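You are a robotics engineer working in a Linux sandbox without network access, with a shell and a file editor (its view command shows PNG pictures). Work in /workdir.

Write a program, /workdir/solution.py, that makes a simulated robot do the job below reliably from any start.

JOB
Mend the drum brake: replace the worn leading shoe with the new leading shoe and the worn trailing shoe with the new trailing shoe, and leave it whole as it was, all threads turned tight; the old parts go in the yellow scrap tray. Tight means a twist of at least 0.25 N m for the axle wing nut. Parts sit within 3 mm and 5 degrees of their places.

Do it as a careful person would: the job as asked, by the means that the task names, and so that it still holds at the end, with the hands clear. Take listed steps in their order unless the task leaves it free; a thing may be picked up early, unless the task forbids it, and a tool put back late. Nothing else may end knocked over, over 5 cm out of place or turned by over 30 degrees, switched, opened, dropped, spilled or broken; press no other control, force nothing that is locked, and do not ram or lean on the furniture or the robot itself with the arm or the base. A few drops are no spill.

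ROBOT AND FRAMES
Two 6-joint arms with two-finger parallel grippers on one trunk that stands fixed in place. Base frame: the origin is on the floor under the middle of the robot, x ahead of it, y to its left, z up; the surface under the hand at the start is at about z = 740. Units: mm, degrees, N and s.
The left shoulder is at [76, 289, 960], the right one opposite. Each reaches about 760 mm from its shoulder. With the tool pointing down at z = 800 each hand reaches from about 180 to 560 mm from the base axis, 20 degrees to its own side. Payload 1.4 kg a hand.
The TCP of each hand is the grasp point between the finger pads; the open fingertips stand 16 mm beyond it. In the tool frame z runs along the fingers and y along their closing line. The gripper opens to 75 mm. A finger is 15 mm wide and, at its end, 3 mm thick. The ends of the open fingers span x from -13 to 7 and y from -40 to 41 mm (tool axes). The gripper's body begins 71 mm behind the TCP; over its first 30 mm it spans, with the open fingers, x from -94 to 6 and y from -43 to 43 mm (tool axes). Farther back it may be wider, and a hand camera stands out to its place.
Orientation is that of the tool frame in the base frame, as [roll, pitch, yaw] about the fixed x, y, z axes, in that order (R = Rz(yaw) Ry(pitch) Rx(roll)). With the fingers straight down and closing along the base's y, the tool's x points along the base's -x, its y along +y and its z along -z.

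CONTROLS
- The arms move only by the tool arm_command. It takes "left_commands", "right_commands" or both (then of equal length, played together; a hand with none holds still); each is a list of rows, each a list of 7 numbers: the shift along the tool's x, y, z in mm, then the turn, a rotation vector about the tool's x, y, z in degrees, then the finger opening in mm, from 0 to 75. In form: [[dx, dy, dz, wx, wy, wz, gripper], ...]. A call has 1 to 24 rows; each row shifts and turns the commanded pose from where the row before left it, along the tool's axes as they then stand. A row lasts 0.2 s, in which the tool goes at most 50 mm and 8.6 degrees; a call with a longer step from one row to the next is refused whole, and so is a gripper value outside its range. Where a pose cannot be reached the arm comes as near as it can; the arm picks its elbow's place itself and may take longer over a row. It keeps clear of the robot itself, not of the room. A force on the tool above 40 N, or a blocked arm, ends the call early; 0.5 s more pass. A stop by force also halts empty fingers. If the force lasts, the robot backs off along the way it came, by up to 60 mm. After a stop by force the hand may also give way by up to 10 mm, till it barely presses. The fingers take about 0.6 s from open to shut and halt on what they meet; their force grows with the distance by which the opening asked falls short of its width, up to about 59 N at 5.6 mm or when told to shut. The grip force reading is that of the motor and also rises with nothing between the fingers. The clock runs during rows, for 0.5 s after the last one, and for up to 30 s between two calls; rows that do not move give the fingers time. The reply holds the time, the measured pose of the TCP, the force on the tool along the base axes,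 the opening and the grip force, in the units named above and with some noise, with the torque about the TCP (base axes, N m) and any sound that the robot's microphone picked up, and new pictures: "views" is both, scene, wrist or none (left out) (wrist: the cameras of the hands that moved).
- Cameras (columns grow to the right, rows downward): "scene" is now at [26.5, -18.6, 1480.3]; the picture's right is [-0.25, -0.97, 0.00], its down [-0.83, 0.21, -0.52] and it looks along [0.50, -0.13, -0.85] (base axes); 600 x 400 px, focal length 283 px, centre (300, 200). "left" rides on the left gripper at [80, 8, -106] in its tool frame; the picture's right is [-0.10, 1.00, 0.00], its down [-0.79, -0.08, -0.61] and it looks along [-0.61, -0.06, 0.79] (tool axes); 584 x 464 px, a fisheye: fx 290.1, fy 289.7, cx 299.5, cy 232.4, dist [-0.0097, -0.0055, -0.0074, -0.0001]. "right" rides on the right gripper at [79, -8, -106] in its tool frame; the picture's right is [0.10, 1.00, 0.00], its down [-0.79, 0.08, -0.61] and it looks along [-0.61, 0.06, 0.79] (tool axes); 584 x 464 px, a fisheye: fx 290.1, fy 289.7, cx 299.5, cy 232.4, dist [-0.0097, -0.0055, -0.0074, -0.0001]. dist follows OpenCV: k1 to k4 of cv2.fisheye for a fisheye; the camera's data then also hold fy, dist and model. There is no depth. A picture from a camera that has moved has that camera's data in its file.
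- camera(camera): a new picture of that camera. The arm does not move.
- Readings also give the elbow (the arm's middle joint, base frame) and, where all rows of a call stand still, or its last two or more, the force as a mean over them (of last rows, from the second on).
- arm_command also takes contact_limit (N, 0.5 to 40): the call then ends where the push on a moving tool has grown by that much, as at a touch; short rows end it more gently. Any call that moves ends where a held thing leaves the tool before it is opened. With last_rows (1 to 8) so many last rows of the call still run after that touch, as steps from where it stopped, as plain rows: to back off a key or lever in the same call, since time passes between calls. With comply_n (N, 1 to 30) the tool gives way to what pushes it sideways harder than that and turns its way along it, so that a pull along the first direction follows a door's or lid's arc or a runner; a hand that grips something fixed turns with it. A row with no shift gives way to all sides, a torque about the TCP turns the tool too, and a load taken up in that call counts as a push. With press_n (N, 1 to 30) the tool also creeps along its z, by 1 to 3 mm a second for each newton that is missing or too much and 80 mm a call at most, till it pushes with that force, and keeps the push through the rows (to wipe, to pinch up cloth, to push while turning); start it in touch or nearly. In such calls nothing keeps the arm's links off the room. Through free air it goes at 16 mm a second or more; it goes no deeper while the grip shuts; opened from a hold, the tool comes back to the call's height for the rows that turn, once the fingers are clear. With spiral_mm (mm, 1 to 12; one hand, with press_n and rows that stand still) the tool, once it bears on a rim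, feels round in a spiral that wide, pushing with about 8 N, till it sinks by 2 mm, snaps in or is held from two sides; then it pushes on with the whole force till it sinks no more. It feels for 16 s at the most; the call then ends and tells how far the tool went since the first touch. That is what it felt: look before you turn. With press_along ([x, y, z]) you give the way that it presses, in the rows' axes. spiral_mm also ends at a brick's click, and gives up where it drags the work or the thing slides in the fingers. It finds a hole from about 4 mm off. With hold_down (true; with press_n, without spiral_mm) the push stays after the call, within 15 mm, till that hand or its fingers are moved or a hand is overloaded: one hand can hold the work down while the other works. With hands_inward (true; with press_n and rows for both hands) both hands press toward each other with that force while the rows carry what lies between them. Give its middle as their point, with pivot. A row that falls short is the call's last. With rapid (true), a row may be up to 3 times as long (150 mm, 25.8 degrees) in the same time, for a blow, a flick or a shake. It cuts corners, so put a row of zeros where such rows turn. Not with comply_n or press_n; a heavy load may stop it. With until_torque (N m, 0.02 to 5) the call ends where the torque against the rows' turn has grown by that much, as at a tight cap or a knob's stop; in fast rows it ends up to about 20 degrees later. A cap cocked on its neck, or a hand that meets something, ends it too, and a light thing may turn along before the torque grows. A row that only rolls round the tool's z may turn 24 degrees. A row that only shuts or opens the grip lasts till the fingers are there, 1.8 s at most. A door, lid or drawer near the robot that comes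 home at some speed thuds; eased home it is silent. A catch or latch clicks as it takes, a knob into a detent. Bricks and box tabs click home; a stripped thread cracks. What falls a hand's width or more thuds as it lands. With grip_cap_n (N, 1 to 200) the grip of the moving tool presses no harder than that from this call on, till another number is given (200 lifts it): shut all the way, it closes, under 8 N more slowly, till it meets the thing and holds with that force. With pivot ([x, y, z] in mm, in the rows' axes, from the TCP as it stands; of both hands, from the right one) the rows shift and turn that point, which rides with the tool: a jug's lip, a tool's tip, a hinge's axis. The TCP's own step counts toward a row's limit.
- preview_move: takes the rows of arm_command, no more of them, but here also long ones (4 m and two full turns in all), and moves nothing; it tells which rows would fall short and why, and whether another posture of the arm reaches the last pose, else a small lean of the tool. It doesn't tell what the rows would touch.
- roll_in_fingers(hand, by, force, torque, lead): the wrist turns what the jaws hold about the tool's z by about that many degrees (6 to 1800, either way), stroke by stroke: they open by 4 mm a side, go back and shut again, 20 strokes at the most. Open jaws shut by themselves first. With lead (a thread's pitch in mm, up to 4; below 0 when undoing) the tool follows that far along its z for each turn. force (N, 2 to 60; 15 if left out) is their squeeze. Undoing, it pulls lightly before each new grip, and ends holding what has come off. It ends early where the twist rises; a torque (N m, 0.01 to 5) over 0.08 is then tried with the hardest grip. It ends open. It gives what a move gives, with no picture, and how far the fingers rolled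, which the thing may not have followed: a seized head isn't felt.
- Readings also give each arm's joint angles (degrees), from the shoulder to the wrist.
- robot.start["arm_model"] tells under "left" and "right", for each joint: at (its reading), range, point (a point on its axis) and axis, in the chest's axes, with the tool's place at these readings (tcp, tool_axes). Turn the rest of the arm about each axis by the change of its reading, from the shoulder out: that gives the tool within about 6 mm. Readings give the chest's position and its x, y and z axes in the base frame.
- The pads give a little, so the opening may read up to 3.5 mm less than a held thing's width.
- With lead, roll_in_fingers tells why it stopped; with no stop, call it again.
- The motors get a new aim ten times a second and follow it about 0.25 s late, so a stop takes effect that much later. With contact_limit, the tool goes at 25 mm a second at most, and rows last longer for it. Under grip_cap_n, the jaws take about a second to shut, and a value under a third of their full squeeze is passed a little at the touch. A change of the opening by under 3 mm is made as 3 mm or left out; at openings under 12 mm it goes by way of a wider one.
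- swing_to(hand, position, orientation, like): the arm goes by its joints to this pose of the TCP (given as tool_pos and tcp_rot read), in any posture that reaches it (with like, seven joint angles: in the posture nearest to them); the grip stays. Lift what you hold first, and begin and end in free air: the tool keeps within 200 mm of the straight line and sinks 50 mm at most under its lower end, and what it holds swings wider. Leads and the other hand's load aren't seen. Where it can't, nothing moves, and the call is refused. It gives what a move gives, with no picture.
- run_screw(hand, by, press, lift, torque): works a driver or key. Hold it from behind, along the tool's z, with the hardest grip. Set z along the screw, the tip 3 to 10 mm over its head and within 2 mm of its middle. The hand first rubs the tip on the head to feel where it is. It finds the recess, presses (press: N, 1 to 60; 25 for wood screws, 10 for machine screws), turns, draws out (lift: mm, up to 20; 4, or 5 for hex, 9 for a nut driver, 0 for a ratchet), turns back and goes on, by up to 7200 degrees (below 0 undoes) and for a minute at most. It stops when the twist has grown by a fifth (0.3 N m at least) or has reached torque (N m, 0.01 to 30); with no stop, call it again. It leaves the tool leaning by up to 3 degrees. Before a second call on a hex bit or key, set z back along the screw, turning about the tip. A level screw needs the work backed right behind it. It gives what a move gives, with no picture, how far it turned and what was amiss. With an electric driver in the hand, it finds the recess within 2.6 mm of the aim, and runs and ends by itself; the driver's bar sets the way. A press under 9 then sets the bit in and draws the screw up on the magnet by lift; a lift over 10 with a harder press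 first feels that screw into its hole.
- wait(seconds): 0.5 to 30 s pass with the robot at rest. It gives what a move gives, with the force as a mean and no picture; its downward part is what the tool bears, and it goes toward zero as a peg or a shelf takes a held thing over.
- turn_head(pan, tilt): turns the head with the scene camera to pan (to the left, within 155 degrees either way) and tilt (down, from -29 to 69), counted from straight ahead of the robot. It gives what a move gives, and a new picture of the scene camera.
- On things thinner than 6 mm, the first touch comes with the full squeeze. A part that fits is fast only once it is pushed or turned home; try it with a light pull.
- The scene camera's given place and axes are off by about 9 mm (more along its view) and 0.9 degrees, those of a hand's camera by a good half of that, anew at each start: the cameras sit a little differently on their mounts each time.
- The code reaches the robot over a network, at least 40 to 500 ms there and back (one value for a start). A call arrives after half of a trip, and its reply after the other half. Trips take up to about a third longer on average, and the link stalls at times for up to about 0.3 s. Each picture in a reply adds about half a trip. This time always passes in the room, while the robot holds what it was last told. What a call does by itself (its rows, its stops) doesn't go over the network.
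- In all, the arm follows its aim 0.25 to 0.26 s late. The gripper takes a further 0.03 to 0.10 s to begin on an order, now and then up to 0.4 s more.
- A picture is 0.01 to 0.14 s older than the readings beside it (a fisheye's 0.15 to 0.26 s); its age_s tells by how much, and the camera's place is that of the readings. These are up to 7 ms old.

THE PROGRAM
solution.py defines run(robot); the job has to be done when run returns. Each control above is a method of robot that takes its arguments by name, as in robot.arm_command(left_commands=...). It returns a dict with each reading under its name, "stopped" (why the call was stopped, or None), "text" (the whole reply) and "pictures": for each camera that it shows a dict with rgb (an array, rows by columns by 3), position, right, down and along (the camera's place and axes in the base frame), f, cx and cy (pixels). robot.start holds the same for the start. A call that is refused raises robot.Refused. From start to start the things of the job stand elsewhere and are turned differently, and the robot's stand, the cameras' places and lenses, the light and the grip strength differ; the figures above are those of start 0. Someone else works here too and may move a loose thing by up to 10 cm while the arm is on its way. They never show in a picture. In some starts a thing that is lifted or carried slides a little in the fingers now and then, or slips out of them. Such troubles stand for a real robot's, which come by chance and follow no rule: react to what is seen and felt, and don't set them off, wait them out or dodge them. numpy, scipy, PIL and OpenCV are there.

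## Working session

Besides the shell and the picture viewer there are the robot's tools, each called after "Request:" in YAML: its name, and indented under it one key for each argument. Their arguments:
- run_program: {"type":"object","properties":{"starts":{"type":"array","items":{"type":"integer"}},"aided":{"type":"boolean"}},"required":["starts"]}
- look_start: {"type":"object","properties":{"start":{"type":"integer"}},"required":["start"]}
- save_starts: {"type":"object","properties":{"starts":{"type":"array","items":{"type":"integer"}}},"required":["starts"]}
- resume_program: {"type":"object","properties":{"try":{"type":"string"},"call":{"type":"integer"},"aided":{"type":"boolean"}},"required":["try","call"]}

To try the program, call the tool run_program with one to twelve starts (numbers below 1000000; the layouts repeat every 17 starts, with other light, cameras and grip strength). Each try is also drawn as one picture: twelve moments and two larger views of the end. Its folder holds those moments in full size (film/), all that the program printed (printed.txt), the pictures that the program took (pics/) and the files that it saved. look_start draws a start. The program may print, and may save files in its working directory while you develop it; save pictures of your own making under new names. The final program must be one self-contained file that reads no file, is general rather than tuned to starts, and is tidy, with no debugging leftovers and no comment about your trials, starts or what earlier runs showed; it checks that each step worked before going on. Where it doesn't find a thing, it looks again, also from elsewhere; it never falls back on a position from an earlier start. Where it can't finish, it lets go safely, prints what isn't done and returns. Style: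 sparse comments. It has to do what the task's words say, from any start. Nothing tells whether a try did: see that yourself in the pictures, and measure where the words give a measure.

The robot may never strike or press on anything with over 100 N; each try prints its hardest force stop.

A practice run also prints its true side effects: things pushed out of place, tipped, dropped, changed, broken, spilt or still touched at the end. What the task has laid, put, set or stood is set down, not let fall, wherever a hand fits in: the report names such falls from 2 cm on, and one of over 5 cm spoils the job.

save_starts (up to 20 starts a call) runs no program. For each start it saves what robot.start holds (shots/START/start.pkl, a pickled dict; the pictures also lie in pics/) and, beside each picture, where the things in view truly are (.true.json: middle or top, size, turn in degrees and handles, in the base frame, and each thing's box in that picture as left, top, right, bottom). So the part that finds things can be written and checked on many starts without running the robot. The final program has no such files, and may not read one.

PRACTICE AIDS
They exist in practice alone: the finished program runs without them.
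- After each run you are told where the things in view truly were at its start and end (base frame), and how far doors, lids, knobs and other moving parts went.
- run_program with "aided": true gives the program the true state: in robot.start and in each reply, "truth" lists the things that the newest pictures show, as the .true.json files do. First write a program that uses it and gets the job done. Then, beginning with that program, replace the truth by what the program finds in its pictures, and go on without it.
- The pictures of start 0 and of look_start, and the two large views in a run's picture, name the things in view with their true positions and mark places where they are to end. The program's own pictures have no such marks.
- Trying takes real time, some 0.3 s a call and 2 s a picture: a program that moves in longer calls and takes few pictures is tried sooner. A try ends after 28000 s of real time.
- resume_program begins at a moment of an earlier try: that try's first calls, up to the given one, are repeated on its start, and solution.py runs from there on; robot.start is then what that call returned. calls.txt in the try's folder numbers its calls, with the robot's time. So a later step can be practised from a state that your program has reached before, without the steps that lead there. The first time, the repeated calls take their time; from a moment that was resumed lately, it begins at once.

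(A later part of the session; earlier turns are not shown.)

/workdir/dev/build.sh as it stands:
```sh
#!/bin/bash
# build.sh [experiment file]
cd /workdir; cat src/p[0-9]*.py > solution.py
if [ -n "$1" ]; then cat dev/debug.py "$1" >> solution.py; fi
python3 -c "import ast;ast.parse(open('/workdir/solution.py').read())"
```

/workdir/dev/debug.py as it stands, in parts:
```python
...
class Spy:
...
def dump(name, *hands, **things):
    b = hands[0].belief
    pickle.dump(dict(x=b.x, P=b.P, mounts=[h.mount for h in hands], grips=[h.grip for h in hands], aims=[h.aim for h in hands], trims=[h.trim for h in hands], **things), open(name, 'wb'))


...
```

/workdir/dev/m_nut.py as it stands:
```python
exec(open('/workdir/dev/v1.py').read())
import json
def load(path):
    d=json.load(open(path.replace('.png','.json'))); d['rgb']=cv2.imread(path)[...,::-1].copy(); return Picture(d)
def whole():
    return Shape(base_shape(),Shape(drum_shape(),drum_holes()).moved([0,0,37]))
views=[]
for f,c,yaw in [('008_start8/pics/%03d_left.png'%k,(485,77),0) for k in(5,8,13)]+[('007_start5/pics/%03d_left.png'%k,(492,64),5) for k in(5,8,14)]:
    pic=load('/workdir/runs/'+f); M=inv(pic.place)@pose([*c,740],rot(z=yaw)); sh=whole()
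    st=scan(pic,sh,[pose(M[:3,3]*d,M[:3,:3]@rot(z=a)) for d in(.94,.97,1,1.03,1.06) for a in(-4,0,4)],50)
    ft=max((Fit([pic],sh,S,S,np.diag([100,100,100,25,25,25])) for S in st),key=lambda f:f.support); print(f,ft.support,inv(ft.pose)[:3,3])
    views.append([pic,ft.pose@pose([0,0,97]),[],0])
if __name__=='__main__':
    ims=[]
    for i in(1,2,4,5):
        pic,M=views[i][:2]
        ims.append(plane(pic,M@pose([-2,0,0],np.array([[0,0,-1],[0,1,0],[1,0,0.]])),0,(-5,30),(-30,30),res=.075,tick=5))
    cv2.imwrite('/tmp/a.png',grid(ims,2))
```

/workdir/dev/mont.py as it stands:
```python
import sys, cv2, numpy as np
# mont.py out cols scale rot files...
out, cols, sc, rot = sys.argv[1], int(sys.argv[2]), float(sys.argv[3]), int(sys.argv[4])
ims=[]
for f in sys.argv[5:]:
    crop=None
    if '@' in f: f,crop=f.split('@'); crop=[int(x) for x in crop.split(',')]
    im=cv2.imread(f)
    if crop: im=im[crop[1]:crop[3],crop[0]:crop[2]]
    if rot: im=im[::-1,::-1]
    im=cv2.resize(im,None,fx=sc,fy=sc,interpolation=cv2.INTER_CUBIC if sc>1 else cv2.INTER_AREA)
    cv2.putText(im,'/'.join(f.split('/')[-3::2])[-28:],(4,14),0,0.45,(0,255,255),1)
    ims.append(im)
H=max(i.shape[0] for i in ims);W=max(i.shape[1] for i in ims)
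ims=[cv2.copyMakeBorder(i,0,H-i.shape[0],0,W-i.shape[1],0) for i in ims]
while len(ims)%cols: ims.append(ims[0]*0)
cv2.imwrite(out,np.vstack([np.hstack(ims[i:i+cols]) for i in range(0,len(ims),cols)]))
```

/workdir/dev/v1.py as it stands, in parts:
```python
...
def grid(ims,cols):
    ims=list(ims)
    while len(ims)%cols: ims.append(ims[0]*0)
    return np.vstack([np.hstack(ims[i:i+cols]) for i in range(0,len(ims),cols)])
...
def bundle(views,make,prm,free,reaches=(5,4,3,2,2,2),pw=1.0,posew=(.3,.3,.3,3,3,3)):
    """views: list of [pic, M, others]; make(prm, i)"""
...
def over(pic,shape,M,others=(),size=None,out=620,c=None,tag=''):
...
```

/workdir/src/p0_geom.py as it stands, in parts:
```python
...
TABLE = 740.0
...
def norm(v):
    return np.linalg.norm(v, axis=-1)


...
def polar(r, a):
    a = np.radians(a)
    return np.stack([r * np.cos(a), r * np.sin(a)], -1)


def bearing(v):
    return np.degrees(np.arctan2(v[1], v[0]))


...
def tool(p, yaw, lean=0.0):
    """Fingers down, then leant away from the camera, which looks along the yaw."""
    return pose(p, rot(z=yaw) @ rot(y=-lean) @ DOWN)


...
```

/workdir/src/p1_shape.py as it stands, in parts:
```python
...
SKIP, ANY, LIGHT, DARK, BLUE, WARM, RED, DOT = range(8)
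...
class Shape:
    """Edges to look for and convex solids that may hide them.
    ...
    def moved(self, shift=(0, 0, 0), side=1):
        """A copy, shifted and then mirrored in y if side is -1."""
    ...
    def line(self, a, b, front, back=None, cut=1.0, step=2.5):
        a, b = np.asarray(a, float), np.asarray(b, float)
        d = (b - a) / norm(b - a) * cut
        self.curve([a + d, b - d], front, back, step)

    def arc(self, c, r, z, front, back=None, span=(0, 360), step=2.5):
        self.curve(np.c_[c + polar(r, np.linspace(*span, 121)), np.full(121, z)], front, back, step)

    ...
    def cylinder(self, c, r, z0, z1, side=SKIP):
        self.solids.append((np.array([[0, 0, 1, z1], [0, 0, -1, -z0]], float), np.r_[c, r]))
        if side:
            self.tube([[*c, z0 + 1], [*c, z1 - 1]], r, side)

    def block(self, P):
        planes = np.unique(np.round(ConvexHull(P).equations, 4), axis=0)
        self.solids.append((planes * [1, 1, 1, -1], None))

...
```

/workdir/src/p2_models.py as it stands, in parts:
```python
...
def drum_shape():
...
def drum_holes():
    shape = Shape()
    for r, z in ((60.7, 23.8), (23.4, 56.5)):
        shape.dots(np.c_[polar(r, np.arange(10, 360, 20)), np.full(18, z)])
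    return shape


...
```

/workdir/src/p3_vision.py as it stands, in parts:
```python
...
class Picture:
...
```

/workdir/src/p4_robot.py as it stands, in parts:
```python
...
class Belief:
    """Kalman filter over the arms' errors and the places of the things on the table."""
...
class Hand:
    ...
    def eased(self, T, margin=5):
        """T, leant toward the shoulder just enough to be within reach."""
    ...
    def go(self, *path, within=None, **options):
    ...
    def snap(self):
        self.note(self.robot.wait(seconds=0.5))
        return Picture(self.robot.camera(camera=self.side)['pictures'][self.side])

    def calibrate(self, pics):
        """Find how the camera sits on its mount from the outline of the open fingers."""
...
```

View /tmp/a.png

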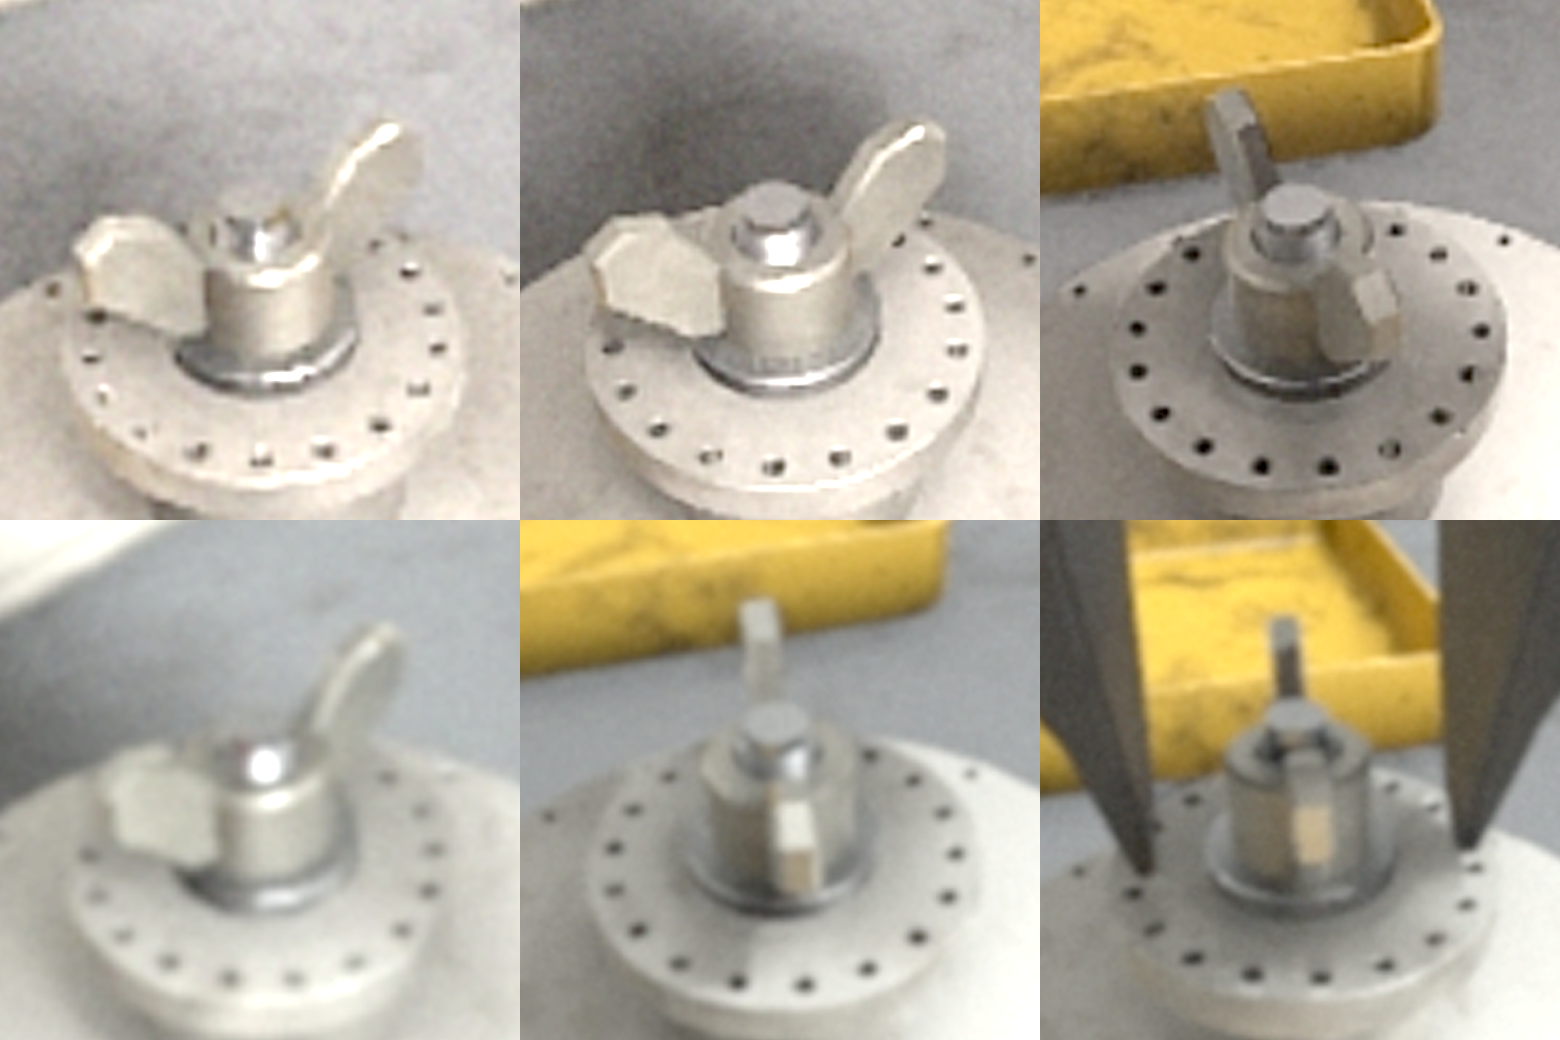

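```bash
cd /workdir; cat > dev/m_nut2.py <<'E'
__name__='x'
exec(open('/workdir/dev/m_nut.py').read())
P0=dict(r=9.3,h=14,t=2,ar=9.5,az=3,br=13,bz=4,cr=23.5,cz=13.5,dr=24,dz=21,er=19.5,ez=24,fr=14,fz=21,gr=9.3,gz=14.5,rw=12.5,zw=0,za=19,ra=5,zt=0)
def nut(p,key):
    g=type('o',(),p); s=Shape()
    s.cylinder((0,0),g.r,0,g.h,ANY); s.arc((0,0),g.r,g.h,ANY,step=2)
    wing=np.array([[g.ar,g.az],[g.br,g.bz],[g.cr,g.cz],[g.dr,g.dz],[g.er,g.ez],[g.fr,g.fz],[g.gr,g.gz]])
    for k in(1,-1):
        s.block([[x,k*r,z] for r,z in wing for x in(-g.t,g.t)])
        for x in(-g.t,g.t):
            for a,b in zip(wing,wing[1:]): s.line([x,k*a[0],a[1]],[x,k*b[0],b[1]],ANY,cut=.6,step=1.5)
        for r,z in wing[2:5]: s.line([-g.t,k*r,z],[g.t,k*r,z],ANY,cut=.6,step=1.3)
    s.arc((0,0),g.ra,g.za,ANY); s.cylinder((0,0),g.ra,10,g.za)
    s.arc((0,0),g.rw,g.zw-3.5,LIGHT if 0 else ANY,SKIP)
    return Shape(s,Shape(drum_shape(),drum_holes()).moved([0,0,-60]))
for v in views: v[2]=[]
p=bundle(views,nut,P0,[],(3,2))
free=[k for k in P0 if k not in('zt','ar','gr')]
p=bundle(views,nut,p,free,(3,3,2,2,2,2),pw=2)
cv2.imwrite('/tmp/a.png',grid([over(v[0],nut(p,0),v[1],[],290*70/norm(v[1][:3,3]),520,[0,0,10]) for v in views],3))
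E
python3 dev/m_nut2.py | tail -4
```

```text
support [0.81 0.85 0.79 0.69 0.71 0.68]

support [0.86 0.9  0.82 0.78 0.76 0.68]
r=9.59, h=13.80, t=2.24, az=3.28(0.21), br=12.77(0.21), bz=4.27(0.19), cr=23.15(0.11), cz=14.12(0.15), dr=24.00, dz=21.59, er=19.67(0.11), ez=24.26, fr=13.24(0.20), fz=21.06(0.18), gz=15.60(0.19), rw=13.00, zw=0.56(0.12), za=18.72, ra=4.96
```

View /tmp/a.png

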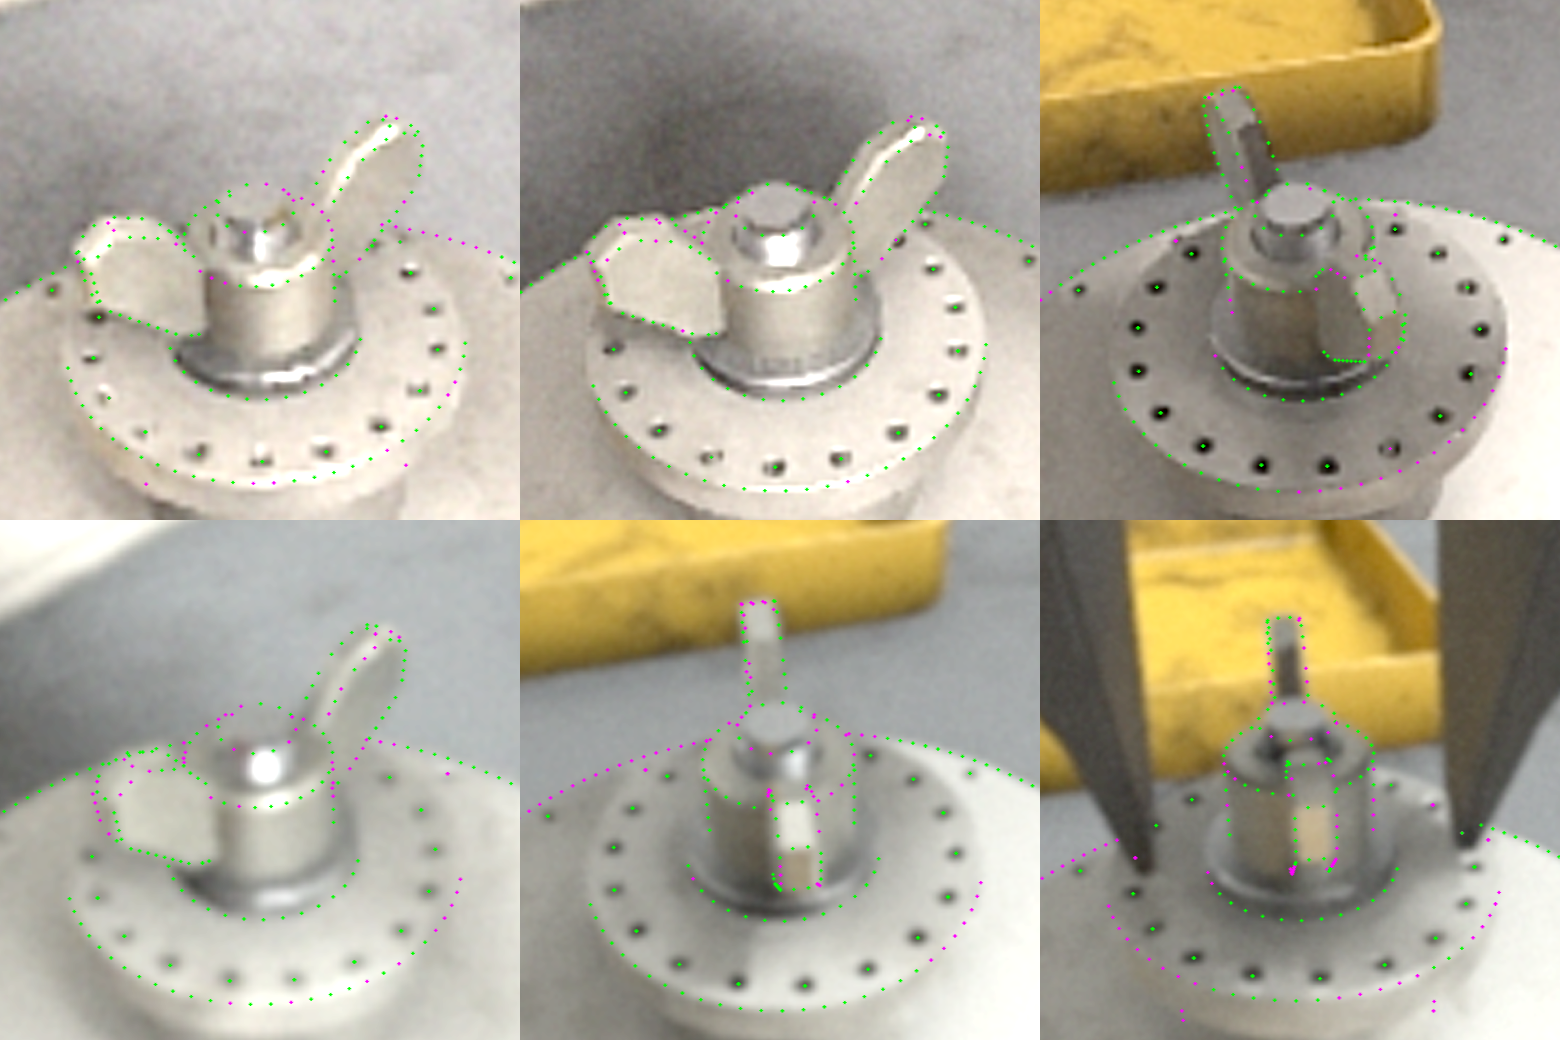

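```bash
cd /workdir; cut -c1-260 runs/009_start8/printed.txt | head -60; echo; grep -E "STROKE|gripped|^180" runs/008_start8/printed.txt | cut -c1-230 | head -40
```

```text
  see 1 left brake sup 0.90 n 286 inn [ 3.9 -4.2  2.4 -0.1  0.2  0.4] at [490.1  74.9 740.1] 0.5 call 226
{'name': 'axle wing nut', 'centre': [485.0, 77.0, 858.0], 'size': [48.0, 19.0, 24.0], 'yaw': -131.0, 'tilt': 0, 'foot_top_z': [846.0, 870.0]}
  see 2 left brake FAILED at [490.1  74.9 740.1] 0.5 call 234
 left call 234 p [502.6  63.1 872.6] a [-26.7  59.1  85.4 168.3   1.1  -2.5] w 0.0 gf 34.8 F [ 0.5  0.1 -0.2] M [-0.04, 0.0, 0.02]
 left call 235 p [501.7  61.2 879.8] a [-27.1  58.7  84.2 167.9   0.5  -2.1] w 0.0 gf 36.0 F [ 2.1 -1.4  0.8] M [0.07, 0.06, 0.05]
  see 3 left brake FAILED at [490.1  74.9 740.1] 0.5 call 237
TURN 0 {'name': 'axle wing nut', 'centre': [485.0, 77.0, 858.0], 'size': [48.0, 19.0, 24.0], 'yaw': -59.0, 'tilt': 0, 'foot_top_z': [846.0, 870.0]} want [502.3  63.7 871.7]
 left call 238 p [502.4  62.9 871.7] a [-26.8  59.3  85.4 168.4   0.9  -2.6] w 0.0 gf 35.7 F [ 5.1 -3.4  1.8] M [0.05, 0.05, -0.04]
  see 4 left brake FAILED at [490.1  74.9 740.1] 0.5 call 240
TURN 1 {'name': 'axle wing nut', 'centre': [485.0, 77.0, 858.0], 'size': [48.0, 19.0, 24.0], 'yaw': 146.0, 'tilt': 0, 'foot_top_z': [846.0, 870.0]} want [502.3  63.7 871.7]
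 left call 241 p [496.5  65.9 869.9] a [-26.7  59.7  85.2 170.2   1.2  -2.5] w 0.0 gf 34.9 F [ 5.7 -3.   1.5] M [0.04, 0.08, 0.06]
  see 5 left brake FAILED at [490.1  74.9 740.1] 0.5 call 243
TURN 2 {'name': 'axle wing nut', 'centre': [485.0, 77.0, 858.0], 'size': [48.0, 19.0, 24.0], 'yaw': 158.0, 'tilt': 0, 'foot_top_z': [846.0, 870.0]} want [502.3  63.7 871.7]
 left call 244 p [503.5  63.3 875.9] a [-26.7  58.4  85.4 167.7   0.8  -2.4] w 0.0 gf 35.4 F [-1.9  1.5 -0.5] M [0.03, 0.03, 0.05]
  see 6 left brake FAILED at [490.1  74.9 740.1] 0.5 call 246
TURN 3 {'name': 'axle wing nut', 'centre': [485.0, 77.0, 858.0], 'size': [48.0, 19.0, 24.0], 'yaw': 153.0, 'tilt': 0, 'foot_top_z': [846.0, 870.0]} want [502.3  63.7 871.7]
 left call 247 p [474.1  71.2 866.4] a [-27.1  59.2  86.3 175.3   2.   -2.5] w 0.0 gf 35.7 F [-2.2 -0.1  2.4] M [-0.01, 0.01, 0.1]
  see 7 left brake sup 0.95 n 352 inn [-3.7  3.3 -3.3  0.2 -0.1  0.1] at [490.2  74.9 740.1] 0.3 call 249
TURN 4 {'name': 'axle wing nut', 'centre': [486.0, 77.0, 859.0], 'size': [48.0, 19.0, 24.0], 'yaw': 106.0, 'tilt': 7, 'foot_top_z': [845.0, 874.0]} want [502.4  63.7 871.7]
 left call 250 p [527.2  58.5 871.3] a [-26.3  57.7  88.6 163.3  -0.3  -2.8] w 0.0 gf 35.0 F [-4.8  1.7 -0.8] M [0.01, 0.01, 0.04]
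  see 8 left brake sup 0.84 n 222 inn [-1.5 -1.4  0.1 -0.2  0.2 -0. ] at [490.3  75.  740.1] 0.0 call 252
TURN 5 {'name': 'axle wing nut', 'centre': [485.0, 77.0, 858.0], 'size': [48.0, 19.0, 24.0], 'yaw': -100.0, 'tilt': 0, 'foot_top_z': [846.0, 870.0]} want [502.5  63.7 870.7]
 left call 253 p [499.4  79.3 871.6] a [-26.1  56.   88.9 170.5  -1.4  -2.4] w 0.0 gf 35.4 F [-3.5  3.7  0.7] M [0.11, 0.01, -0.05]
  see 9 left brake sup 0.92 n 333 inn [-2.1 -2.8 -0.1 -0.2  0.2 -0.2] at [490.2  74.8 740.1] 0.4 call 255
TURN 6 {'name': 'axle wing nut', 'centre': [485.0, 77.0, 858.0], 'size': [48.0, 19.0, 24.0], 'yaw': -95.0, 'tilt': 0, 'foot_top_z': [846.0, 870.0]} want [502.5  63.6 871.7]
 left call 256 p [507.2  49.8 873.8] a [-27.3  57.9  87.3 166.7   3.3  -1.7] w 0.0 gf 35.6 F [ 0.6 -0.5 -0.5] M [0.03, -0.06, 0.07]
  see 10 left brake sup 0.88 n 250 inn [ 0.6  3.1  0.4  0.2  0.  -0. ] at [490.3  74.8 740.1] 0.5 call 258
TURN 7 {'name': 'axle wing nut', 'centre': [485.0, 77.0, 858.0], 'size': [48.0, 19.0, 24.0], 'yaw': -109.0, 'tilt': 0, 'foot_top_z': [846.0, 870.0]} want [502.5  63.6 871.7]
 left call 259 p [502.6  72.  872.1] a [-26.3  55.9  88.9 169.3  -0.1  -3.1] w 0.0 gf 35.4 F [-3.8  2.4  0.7] M [0.07, 0.0, 0.07]
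  see 11 left brake sup 0.92 n 319 inn [-0.8 -2.3 -0.5 -0.1  0.  -0.1] at [490.3  74.8 740.1] 0.6 call 261
TURN 8 {'name': 'axle wing nut', 'centre': [485.0, 77.0, 858.0], 'size': [48.0, 19.0, 24.0], 'yaw': -102.0, 'tilt': 0, 'foot_top_z': [846.0, 870.0]} want [502.5  63.5 871.7]

gripped left call 17 p [492.4  79.  860.2] a [-24.   62.1  85.5 184.7  20.7 -89.1] w 17.8 gf 42.3 F [-0.7 -0.1  0.1] M [0.0, -0.09, 0.08]
180 left call 21 p [490.8  73.2 861.8] a [-28.5  60.7  86.4 186.  -20.   95.6] w 17.5 gf 41.9 F [ 5.6 -3.8  5.4] M [0.13, 0.28, -0.03]
STROKE 0 {'name': 'axle wing nut', 'centre': [485.0, 77.0, 850.0], 'size': [48.0, 19.0, 24.0], 'yaw': 82.0, 'tilt': 0, 'foot_top_z': [838.0, 862.0]} [485.0, 77.0, 798.0] -90.0
gripped left call 36 p [492.6  79.3 857.7] a [-24.   62.5  85.5 184.8  20.5 -89.6] w 17.5 gf 40.9 F [-0.5  0.1 -0. ] M [0.04, 0.06, 0.02]
180 left call 40 p [488.5  70.5 858.6] a [-28.9  63.2  84.6 186.1 -20.2  89.9] w 17.5 gf 40.5 F [ 8.  -4.6  1.5] M [0.04, 0.3, -0.02]
STROKE 1 {'name': 'axle wing nut', 'centre': [485.0, 77.0, 850.0], 'size': [48.0, 19.0, 24.0], 'yaw': -104.0, 'tilt': 0, 'foot_top_z': [838.0, 862.0]} [485.0, 77.0, 798.0] -90.0
gripped left call 55 p [492.5  79.3 861.6] a [-24.   62.7  84.3 184.8  20.7 -89.9] w 17.5 gf 41.7 F [-1.   0.4 -0.2] M [0.0, 0.0, -0.03]
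180 left call 59 p [485.3  72.  858.2] a [-28.9  63.1  84.7 187.2 -20.1  92.6] w 17.5 gf 41.0 F [-1.9  0.4  2.5] M [0.03, 0.25, -0.1]
STROKE 2 {'name': 'axle wing nut', 'centre': [485.0, 77.0, 851.0], 'size': [48.0, 19.0, 24.0], 'yaw': 77.0, 'tilt': 0, 'foot_top_z': [839.0, 863.0]} [485.0, 77.0, 798.0] -90.0
gripped left call 71 p [492.3  77.7 857.2] a [-24.2  64.1  84.1 185.3  20.5 -89.7] w 17.8 gf 40.9 F [0.8 0.  0.3] M [-0.03, 0.06, -0.06]
180 left call 75 p [486.9  71.5 858. ] a [-28.8  61.5  86.4 185.8 -19.8  90.4] w 17.8 gf 40.4 F [ 5.3 -2.6 -0.3] M [0.12, 0.23, -0.06]
STROKE 3 {'name': 'axle wing nut', 'centre': [485.0, 77.0, 852.0], 'size': [48.0, 19.0, 24.0], 'yaw': -105.0, 'tilt': 0, 'foot_top_z': [840.0, 864.0]} [485.0, 77.0, 798.0] -90.0
gripped left call 90 p [494.1  81.  863.3] a [-23.7  62.2  84.5 184.6  20.6 -89.8] w 17.5 gf 40.9 F [-0.2 -0.3  0.1] M [0.04, 0.1, -0.04]
180 left call 94 p [485.5  72.6 858.8] a [-28.7  63.8  84.1 187.7 -19.6  92.6] w 17.5 gf 40.5 F [ 6.2 -4.   6.2] M [0.06, 0.2, -0.01]
STROKE 4 {'name': 'axle wing nut', 'centre': [485.0, 77.0, 853.0], 'size': [48.0, 19.0, 24.0], 'yaw': 76.0, 'tilt': 0, 'foot_top_z': [841.0, 865.0]} [485.0, 77.0, 798.0] -90.0
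gripped left call 106 p [493.1  77.3 859.2] a [-24.   63.3  84.4 184.9  20.9 -89.8] w 17.8 gf 41.2 F [ 2.1 -0.6  0.1] M [0.06, 0.23, -0.03]
180 left call 110 p [487.3  72.1 859.6] a [-28.7  60.6  86.8 185.3 -19.9  89.9] w 17.8 gf 41.7 F [ 8.4 -5.8  0.5] M [0.15, 0.39, -0.02]
STROKE 5 {'name': 'axle wing nut', 'centre': [485.0, 77.0, 853.0], 'size': [48.0, 19.0, 24.0], 'yaw': -106.0, 'tilt': 0, 'foot_top_z': [841.0, 865.0]} [485.0, 77.0, 798.0] -91.0
gripped left call 125 p [493.9  76.9 861.9] a [-24.1  63.   84.2 184.7  20.8 -89.9] w 17.8 gf 40.6 F [ 0.6 -0.1  0.1] M [0.04, 0.28, -0.05]
180 left call 129 p [487.4  70.6 861.9] a [-29.   60.7  86.2 185.6 -20.3  90.4] w 17.8 gf 40.8 F [ 9.8 -5.3  1.1] M [0.09, 0.45, -0.09]
STROKE 6 {'name': 'axle wing nut', 'centre': [485.0, 77.0, 854.0], 'size': [48.0, 19.0, 24.0], 'yaw': 73.0, 'tilt': 0, 'foot_top_z': [842.0, 866.0]} [485.0, 77.0, 798.0] -91.0
gripped left call 143 p [494.1  78.3 865.1] a [-23.8  63.   83.4 184.7  20.9 -90.1] w 17.8 gf 41.6 F [-1.1  0.3 -0.2] M [0.01, -0.08, -0.02]
180 left call 147 p [487.7  70.  865.5] a [-29.   61.4  84.8 185.5 -20.5  89.6] w 17.5 gf 40.6 F [ 8.2 -5.1  3.9] M [0.09, 0.3, -0.14]
STROKE 7 {'name': 'axle wing nut', 'centre': [485.0, 77.0, 855.0], 'size': [48.0, 19.0, 24.0], 'yaw': -108.0, 'tilt': 0, 'foot_top_z': [843.0, 867.0]} [485.0, 77.0, 798.0] -91.0
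gripped left call 158 p [494.   77.4 865.6] a [-23.9  62.5  83.8 184.5  21.  -90.1] w 17.8 gf 41.0 F [-0.2  0.   0.4] M [0.08, 0.1, 0.01]
180 left call 162 p [488.2  72.2 864.8] a [-28.7  60.8  85.6 185.4 -20.2  89.6] w 17.8 gf 40.9 F [ 2.2 -1.5  1. ] M [0.07, 0.26, -0.1]
STROKE 8 {'name': 'axle wing nut', 'centre': [485.0, 77.0, 856.0], 'size': [48.0, 19.0, 24.0], 'yaw': 70.0, 'tilt': 0, 'foot_top_z': [844.0, 868.0]} [485.0, 77.0, 798.0] -91.0
gripped left call 177 p [493.1  76.  867.1] a [-24.1  62.5  83.3 184.4  21.  -90. ] w 17.8 gf 40.3 F [ 1.  -0.3  0. ] M [0.08, 0.28, -0.05]
180 left call 181 p [487.3  71.6 866.1] a [-28.8  61.1  84.8 185.6 -20.3  89.5] w 17.8 gf 40.9 F [ 4.9 -3.6  3.3] M [0.11, 0.26, -0.03]
STROKE 9 {'name': 'axle wing nut', 'centre': [485.0, 77.0, 856.0], 'size': [48.0, 19.0, 24.0], 'yaw': -115.0, 'tilt': 0, 'foot_top_z': [844.0, 868.0]} [485.0, 77.0, 798.0] -91.0
gripped left call 196 p [494.5  77.4 865.3] a [-24.   63.3  83.  184.7  20.8 -90.1] w 17.8 gf 43.0 F [ 0.  -0.1  0.1] M [-0.01, 0.06, -0.01]
180 left call 200 p [488.3  72.4 864. ] a [-28.6  59.9  86.5 185.  -19.9  89.5] w 17.8 gf 42.2 F [ 2.5 -1.2  0. ] M [0.15, 0.28, -0.06]
STROKE 10 {'name': 'axle wing nut', 'centre': [485.0, 77.0, 857.0], 'size': [48.0, 19.0, 24.0], 'yaw': 57.0, 'tilt': 0, 'foot_top_z': [845.0, 869.0]} [485.0, 77.0, 798.0] -91.0
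gripped left call 213 p [493.3  78.3 864.9] a [-23.9  62.5  83.8 184.6  20.9 -90.3] w 17.8 gf 40.5 F [ 1.2 -0.6  0.2] M [0.2, 0.28, 0.0]
180 left call 217 p [487.8  71.2 865.6] a [-28.8  60.3  85.7 185.  -20.2  89.5] w 17.8 gf 39.5 F [-0.6  1.   0.1] M [0.06, 0.36, -0.04]
STROKE 11 {'name': 'axle wing nut', 'centre': [485.0, 77.0, 858.0], 'size': [48.0, 19.0, 24.0], 'yaw': -131.0, 'tilt': 0, 'foot_top_z': [846.0, 870.0]} [485.0, 77.0, 798.0] -91.0
```

```bash
cd /workdir; cut -c1-260 runs/010_start8/printed.txt | head -70; tail -3 runs/008_start8/calls.txt | cut -c1-200
```

```text
  see 1 left brake sup 0.83 n 277 inn [ 0.3  4.   0.1  0.1 -0.  -0.2] at [490.3  74.8 740.1] 0.5 call 267
{'name': 'axle wing nut', 'centre': [485.0, 77.0, 858.0], 'size': [48.0, 19.0, 24.0], 'yaw': -102.0, 'tilt': 0, 'foot_top_z': [846.0, 870.0]}
  see 2 left brake sup 0.77 n 271 inn [-0.1 -0.5 -0.5 -0.   0.1  0. ] at [490.3  74.8 740.1] 0.6 call 272
nut left call 278 p [489.9  79.7 872.5] a [-24.2  52.5  91.6 175.9  18.2 -61.3] w 17.5 gf 28.1 F [ 0.7 -0.4  0.4] M [0.01, -0.03, -0.06]
{'name': 'axle wing nut', 'centre': [485.0, 77.0, 858.0], 'size': [48.0, 19.0, 24.0], 'yaw': -102.0, 'tilt': 0, 'foot_top_z': [846.0, 870.0]}
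lifted left call 281 p [491.4  79.9 873.8] a [-24.2  54.8  89.3 177.1  18.2 -61.4] w 17.5 gf 28.6 F [ 6.  -4.  -5.8] M [0.05, 0.0, 0.05]
{'name': 'axle wing nut', 'centre': [485.0, 77.0, 858.0], 'size': [48.0, 19.0, 24.0], 'yaw': -102.0, 'tilt': 0, 'foot_top_z': [846.0, 870.0]}
  call 284 arm_command {'stopped': 'stopped in row 4 (left hand): the held thing left the tool; the commanded pose is now the measured one', 'stopped in row 4 (left hand)': 'the held thing left the tool; the commanded pose is now the measured one'}
{'name': 'axle wing nut', 'centre': [485.0, 77.0, 858.0], 'size': [48.0, 19.0, 24.0], 'yaw': -57.0, 'tilt': 0, 'foot_top_z': [846.0, 870.0]}
down left call 289 p [329.5 250.3 761.5] a [ -9.2  18.2 145.2 166.4   4.7 -12.3] w 0.0 gf 12.8 F [-0.8  0.3  0.8] M [-0.01, -0.06, 0.0]
{'name': 'axle wing nut', 'centre': [485.0, 77.0, 858.0], 'size': [48.0, 19.0, 24.0], 'yaw': -57.0, 'tilt': 0, 'foot_top_z': [846.0, 870.0]}
{'name': 'axle wing nut', 'centre': [485.0, 77.0, 858.0], 'size': [48.0, 19.0, 24.0], 'yaw': -57.0, 'tilt': 0, 'foot_top_z': [846.0, 870.0]}
  see 3 left brake sup 0.95 n 333 inn [ 0.1 -1.  -0.8  0.1 -0.3  0.2] at [490.3  74.8 740.1] 0.6 call 300
  see 4 left brake sup 0.89 n 323 inn [ 1.5 -1.5 -0.3  0.1 -0.  -0. ] at [490.3  74.7 740. ] 0.6 call 305
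before left call 308 p [487.   76.1 837.2] a [-26.5  47.7 104.6 165.8   1.   -2.7] w 74.9 gf 0.0 F [-1.1  0.9 -0.8] M [-0.04, 0.0, 0.05]
drum left call 309 p [487.3  76.5 837.2] a [-26.5  47.7 104.6 165.8   0.9  -2.8] w 53.5 gf 51.1 F [ 1.1 -0.3  0.3] M [0.01, 0.01, 0.03]
95 left call 312 p [487.4  76.9 837.5] a [-26.5  47.6 104.7 165.7   0.9  -2.9] w 53.5 gf 50.5 F [ 1.7 -0.8 -2.2] M [0.0, 0.0, 0.01]
{'name': 'brake drum', 'centre': [485.0, 77.0, 807.0], 'size': [128.0, 128.0, 60.0], 'yaw': -91.0, 'tilt': 0, 'foot_top_z': [777.0, 837.0]} [485.0, 77.0, 798.0]
110 left call 315 p [487.1  76.9 847.2] a [-26.5  46.7 103.1 165.5   1.   -2.9] w 53.5 gf 51.6 F [ 2.4 -0.6 -6. ] M [-0.06, 0.03, 0.01]
{'name': 'brake drum', 'centre': [485.0, 77.0, 816.0], 'size': [128.0, 128.0, 60.0], 'yaw': -91.0, 'tilt': 0, 'foot_top_z': [786.0, 847.0]} [485.0, 77.0, 798.0]
130 left call 318 p [486.4  77.2 877.1] a [-26.5  45.9  96.8 166.    1.   -3. ] w 53.5 gf 50.7 F [ 0.2  1.  -4.9] M [-0.03, -0.07, 0.03]
{'name': 'brake drum', 'centre': [485.0, 77.0, 846.0], 'size': [128.0, 128.0, 60.0], 'yaw': -91.0, 'tilt': 0, 'foot_top_z': [816.0, 877.0]} [485.0, 77.0, 798.0]
150 left call 321 p [486.   77.6 898.5] a [-26.5  45.9  91.8 166.4   0.9  -3.1] w 53.5 gf 50.9 F [ 1.7 -0.3 -4.6] M [-0.02, -0.01, 0.01]
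{'name': 'brake drum', 'centre': [484.0, 77.0, 867.0], 'size': [128.0, 128.0, 60.0], 'yaw': -91.0, 'tilt': 0, 'foot_top_z': [837.0, 898.0]} [485.0, 77.0, 798.0]
170 left call 324 p [477.4  81.5 919.6] a [-26.5  45.   87.5 167.8   1.   -2.9] w 53.5 gf 51.1 F [-1.4  1.  -5. ] M [-0.03, 0.03, 0.0]
{'name': 'brake drum', 'centre': [475.0, 80.0, 888.0], 'size': [128.0, 128.0, 60.0], 'yaw': -91.0, 'tilt': 1, 'foot_top_z': [856.0, 920.0]} [485.0, 77.0, 798.0]
185 left call 327 p [485.2  76.1 936. ] a [-26.5  45.6  83.6 165.6   1.3  -3. ] w 53.5 gf 51.2 F [-1.6  0.8 -5.1] M [-0.01, 0.03, -0.01]
{'name': 'brake drum', 'centre': [484.0, 75.0, 905.0], 'size': [128.0, 128.0, 60.0], 'yaw': -91.0, 'tilt': 1, 'foot_top_z': [873.0, 936.0]} [485.0, 77.0, 798.0]
over left call 332 p [292.4 116.3 821.4] a [-37.2  11.3 129.1 165.   -2.9   7.1] w 53.5 gf 51.6 F [-0.2 -0.1 -3.9] M [0.02, 0.02, -0.02]
{'name': 'brake drum', 'centre': [288.0, 113.0, 794.0], 'size': [128.0, 128.0, 60.0], 'yaw': -91.0, 'tilt': 2, 'foot_top_z': [761.0, 826.0]}
down left call 333 p [292.7 121.3 797.7] a [-36.5  14.9 135.  165.5  -2.8   6.4] w 53.5 gf 51.2 F [ 0.  -0.4 -1.9] M [0.08, 0.15, 0.03]
{'name': 'brake drum', 'centre': [288.0, 119.0, 771.0], 'size': [128.0, 128.0, 60.0], 'yaw': -91.0, 'tilt': 1, 'foot_top_z': [740.0, 802.0]}
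{'name': 'brake drum', 'centre': [287.0, 119.0, 770.0], 'size': [128.0, 128.0, 60.0], 'yaw': -91.0, 'tilt': 0, 'foot_top_z': [740.0, 800.0]}
  see 5 left brake sup 0.94 n 174 inn [-1.   2.9  0.2  0.1  0.3  0.4] at [490.3  74.7 740. ] 0.6 call 343
{'name': 'brake back plate', 'centre': [485.0, 77.0, 798.0], 'size': [160.0, 150.0, 116.0], 'yaw': -90.0, 'tilt': 0, 'foot_top_z': [740.0, 856.0]}
{'name': 'new leading shoe', 'centre': [381.0, 373.0, 755.0], 'size': [51.0, 91.0, 18.0], 'yaw': -4.0, 'tilt': 14, 'foot_top_z': [739.0, 770.0]}
{'name': 'new trailing shoe', 'centre': [475.0, 328.0, 758.0], 'size': [51.0, 91.0, 18.0], 'yaw': 90.0, 'tilt': 180, 'foot_top_z': [749.0, 767.0]}
{'name': 'brake drum', 'centre': [287.0, 119.0, 770.0], 'size': [128.0, 128.0, 60.0], 'yaw': -91.0, 'tilt': 0, 'foot_top_z': [740.0, 800.0]}
{'name': 'axle wing nut', 'centre': [287.0, 119.0, 812.0], 'size': [48.0, 19.0, 24.0], 'yaw': -57.0, 'tilt': 0, 'foot_top_z': [800.0, 824.0]}
{'name': 'tray', 'top': [435.0, -164.0, 744.0], 'size': [194.0, 154.0], 'yaw': -107.0}
{'name': 'yellow scrap tray', 'centre': [435.0, -164.0, 757.0], 'size': [200.0, 160.0, 35.0], 'yaw': -107.0, 'tilt': 0, 'foot_top_z': [740.0, 775.0]}
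{'name': 'brake parts board', 'centre': [545.0, 342.0, 749.0], 'size': [300.0, 300.0, 19.0], 'yaw': -90.0, 'tilt': 0, 'foot_top_z': [740.0, 759.0]}
{'name': 'drum brake leaflet', 'centre': [825.0, 62.0, 873.0], 'size': [420.0, 193.0, 265.0], 'yaw': -92.0, 'tilt': 0, 'foot_top_z': [740.0, 1005.0]}
{'name': 'worn trailing shoe', 'centre': [484.0, 103.0, 785.0], 'size': [51.0, 91.0, 18.0], 'yaw': 90.0, 'tilt': 180, 'foot_top_z': [776.0, 794.0]}
{'name': 'worn leading shoe', 'centre': [484.0, 51.0, 785.0], 'size': [51.0, 91.0, 18.0], 'yaw': -90.0, 'tilt': 0, 'foot_top_z': [776.0, 794.0]}
{'name': 'red horseshoe spring', 'centre': [488.0, 77.0, 785.0], 'size': [65.0, 40.0, 11.0], 'yaw': -90.0, 'tilt': 0, 'foot_top_z': [780.0, 791.0]}
220 321.7 s arm_command
221 322.5 s arm_command
222 323.3 s arm_command
```

```bash
cd /workdir; python3 dev/mont.py /tmp/a.png 3 0.9 0 shots/{0,2,3,5,7,8,11,13,16}/pics/*scene.png; ls shots/0 shots/0/pics
```

```text
shots/0:
pics
start.pkl

shots/0/pics:
000_left.json
000_left.png
000_left.true.json
000_right.json
000_right.png
000_right.true.json
000_scene.json
000_scene.png
000_scene.true.json
```

View /tmp/a.png

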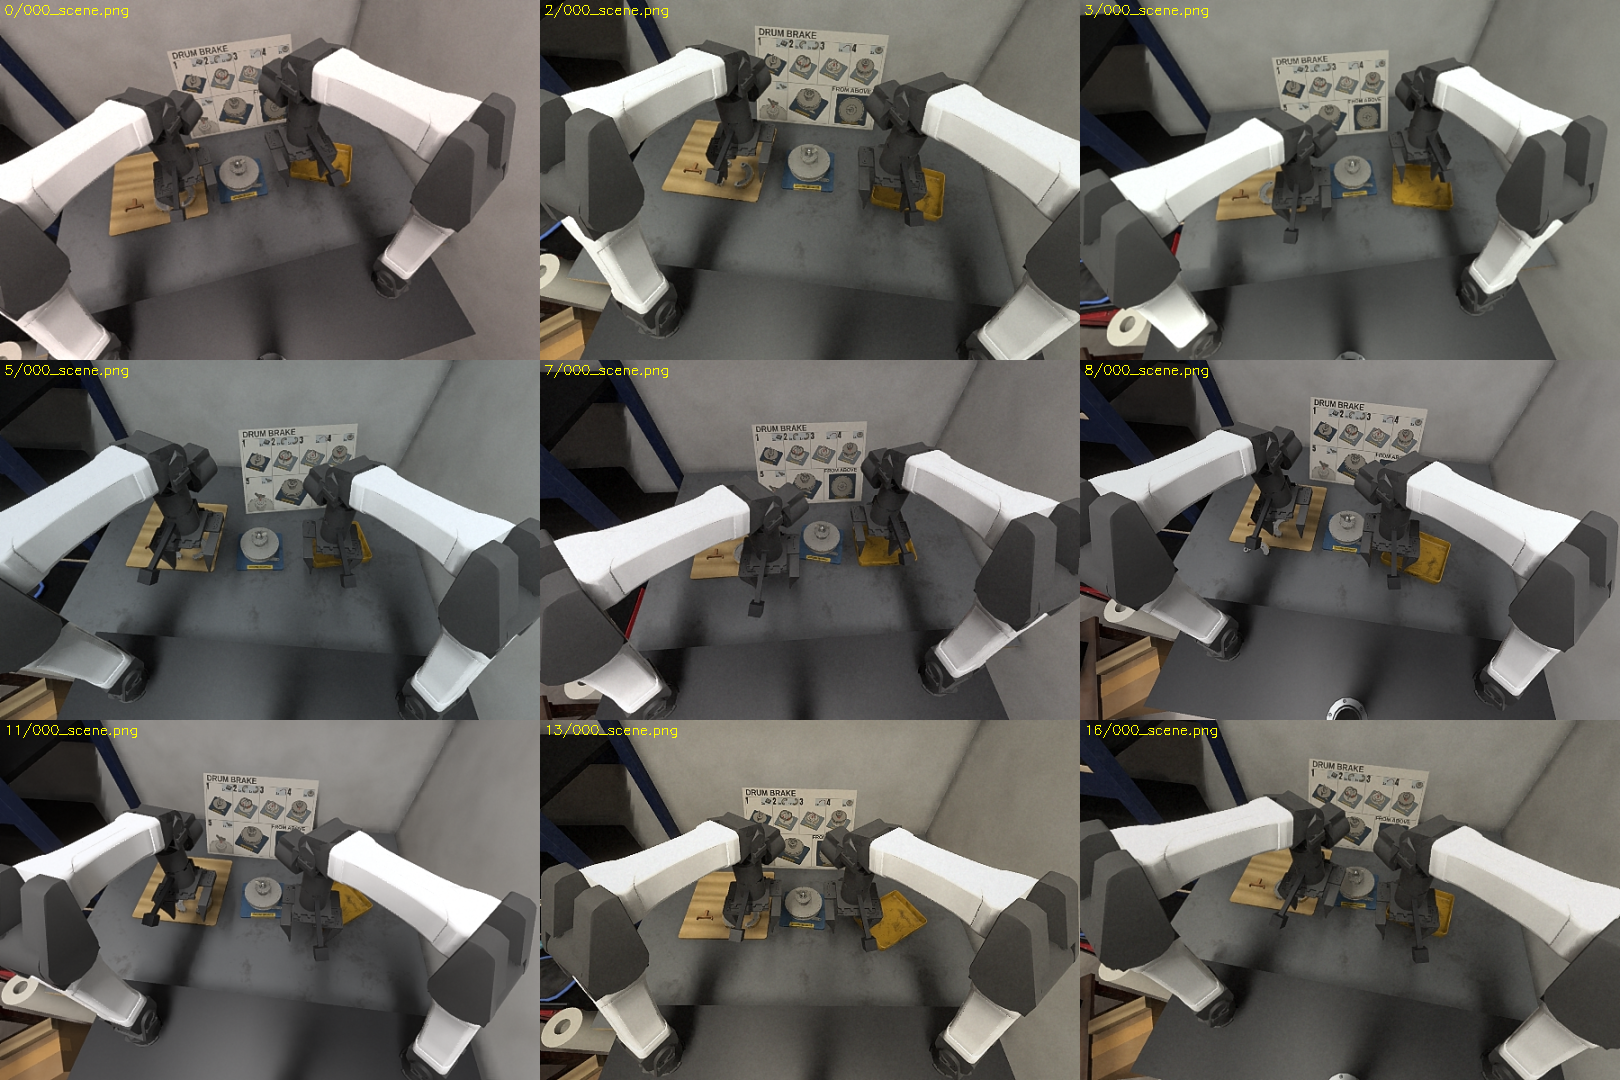

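```bash
cd /workdir; cat > dev/x13.py <<'E'


def run(robot):
    robot = Spy(robot)
    B = Belief()
    L, R = Hand(robot, 'left', B), Hand(robot, 'right', B)
    out = {}
    def keep(tag, H, p):
        out[tag] = dict(rgb=p.rgb, cam=p.place if H is None else H.pose @ H.mount, f=p.f, c=p.centre, dist=p.dist, width=75, mount=None if H is None else H.mount)
    for H in (L, R):
        H.go(tool([300, H.sign * 420, 1000], H.sign * 10))
    keep('scene', None, Picture(robot.turn_head(pan=0, tilt=60)['pictures']['scene']))
    for H, name in ((L, 'brake parts board'), (R, 'yellow scrap tray')):
        c = np.array(robot.truth[name]['centre'][:2])
        az = bearing(c - H.base[:2])
        H.go(H.eased(tool([*(c + polar(-30 if H is L else 30, az)), TABLE + 170], az, 20)))
        p = H.snap()
        print('cal', H.calibrate(H.pictures + [p]))
        keep(H.side, H, p)
        H.go(H.eased(tool([*(c + polar(-60 if H is L else 0, az) + [0, -60 if H is L else 0]), TABLE + 110], az - 10, 20)))
        keep(H.side + '2', H, H.snap())
    pickle.dump((out, robot.truth), open('survey.pkl', 'wb'))
E
dev/build.sh dev/x13.py
```

```text
(no output)
```

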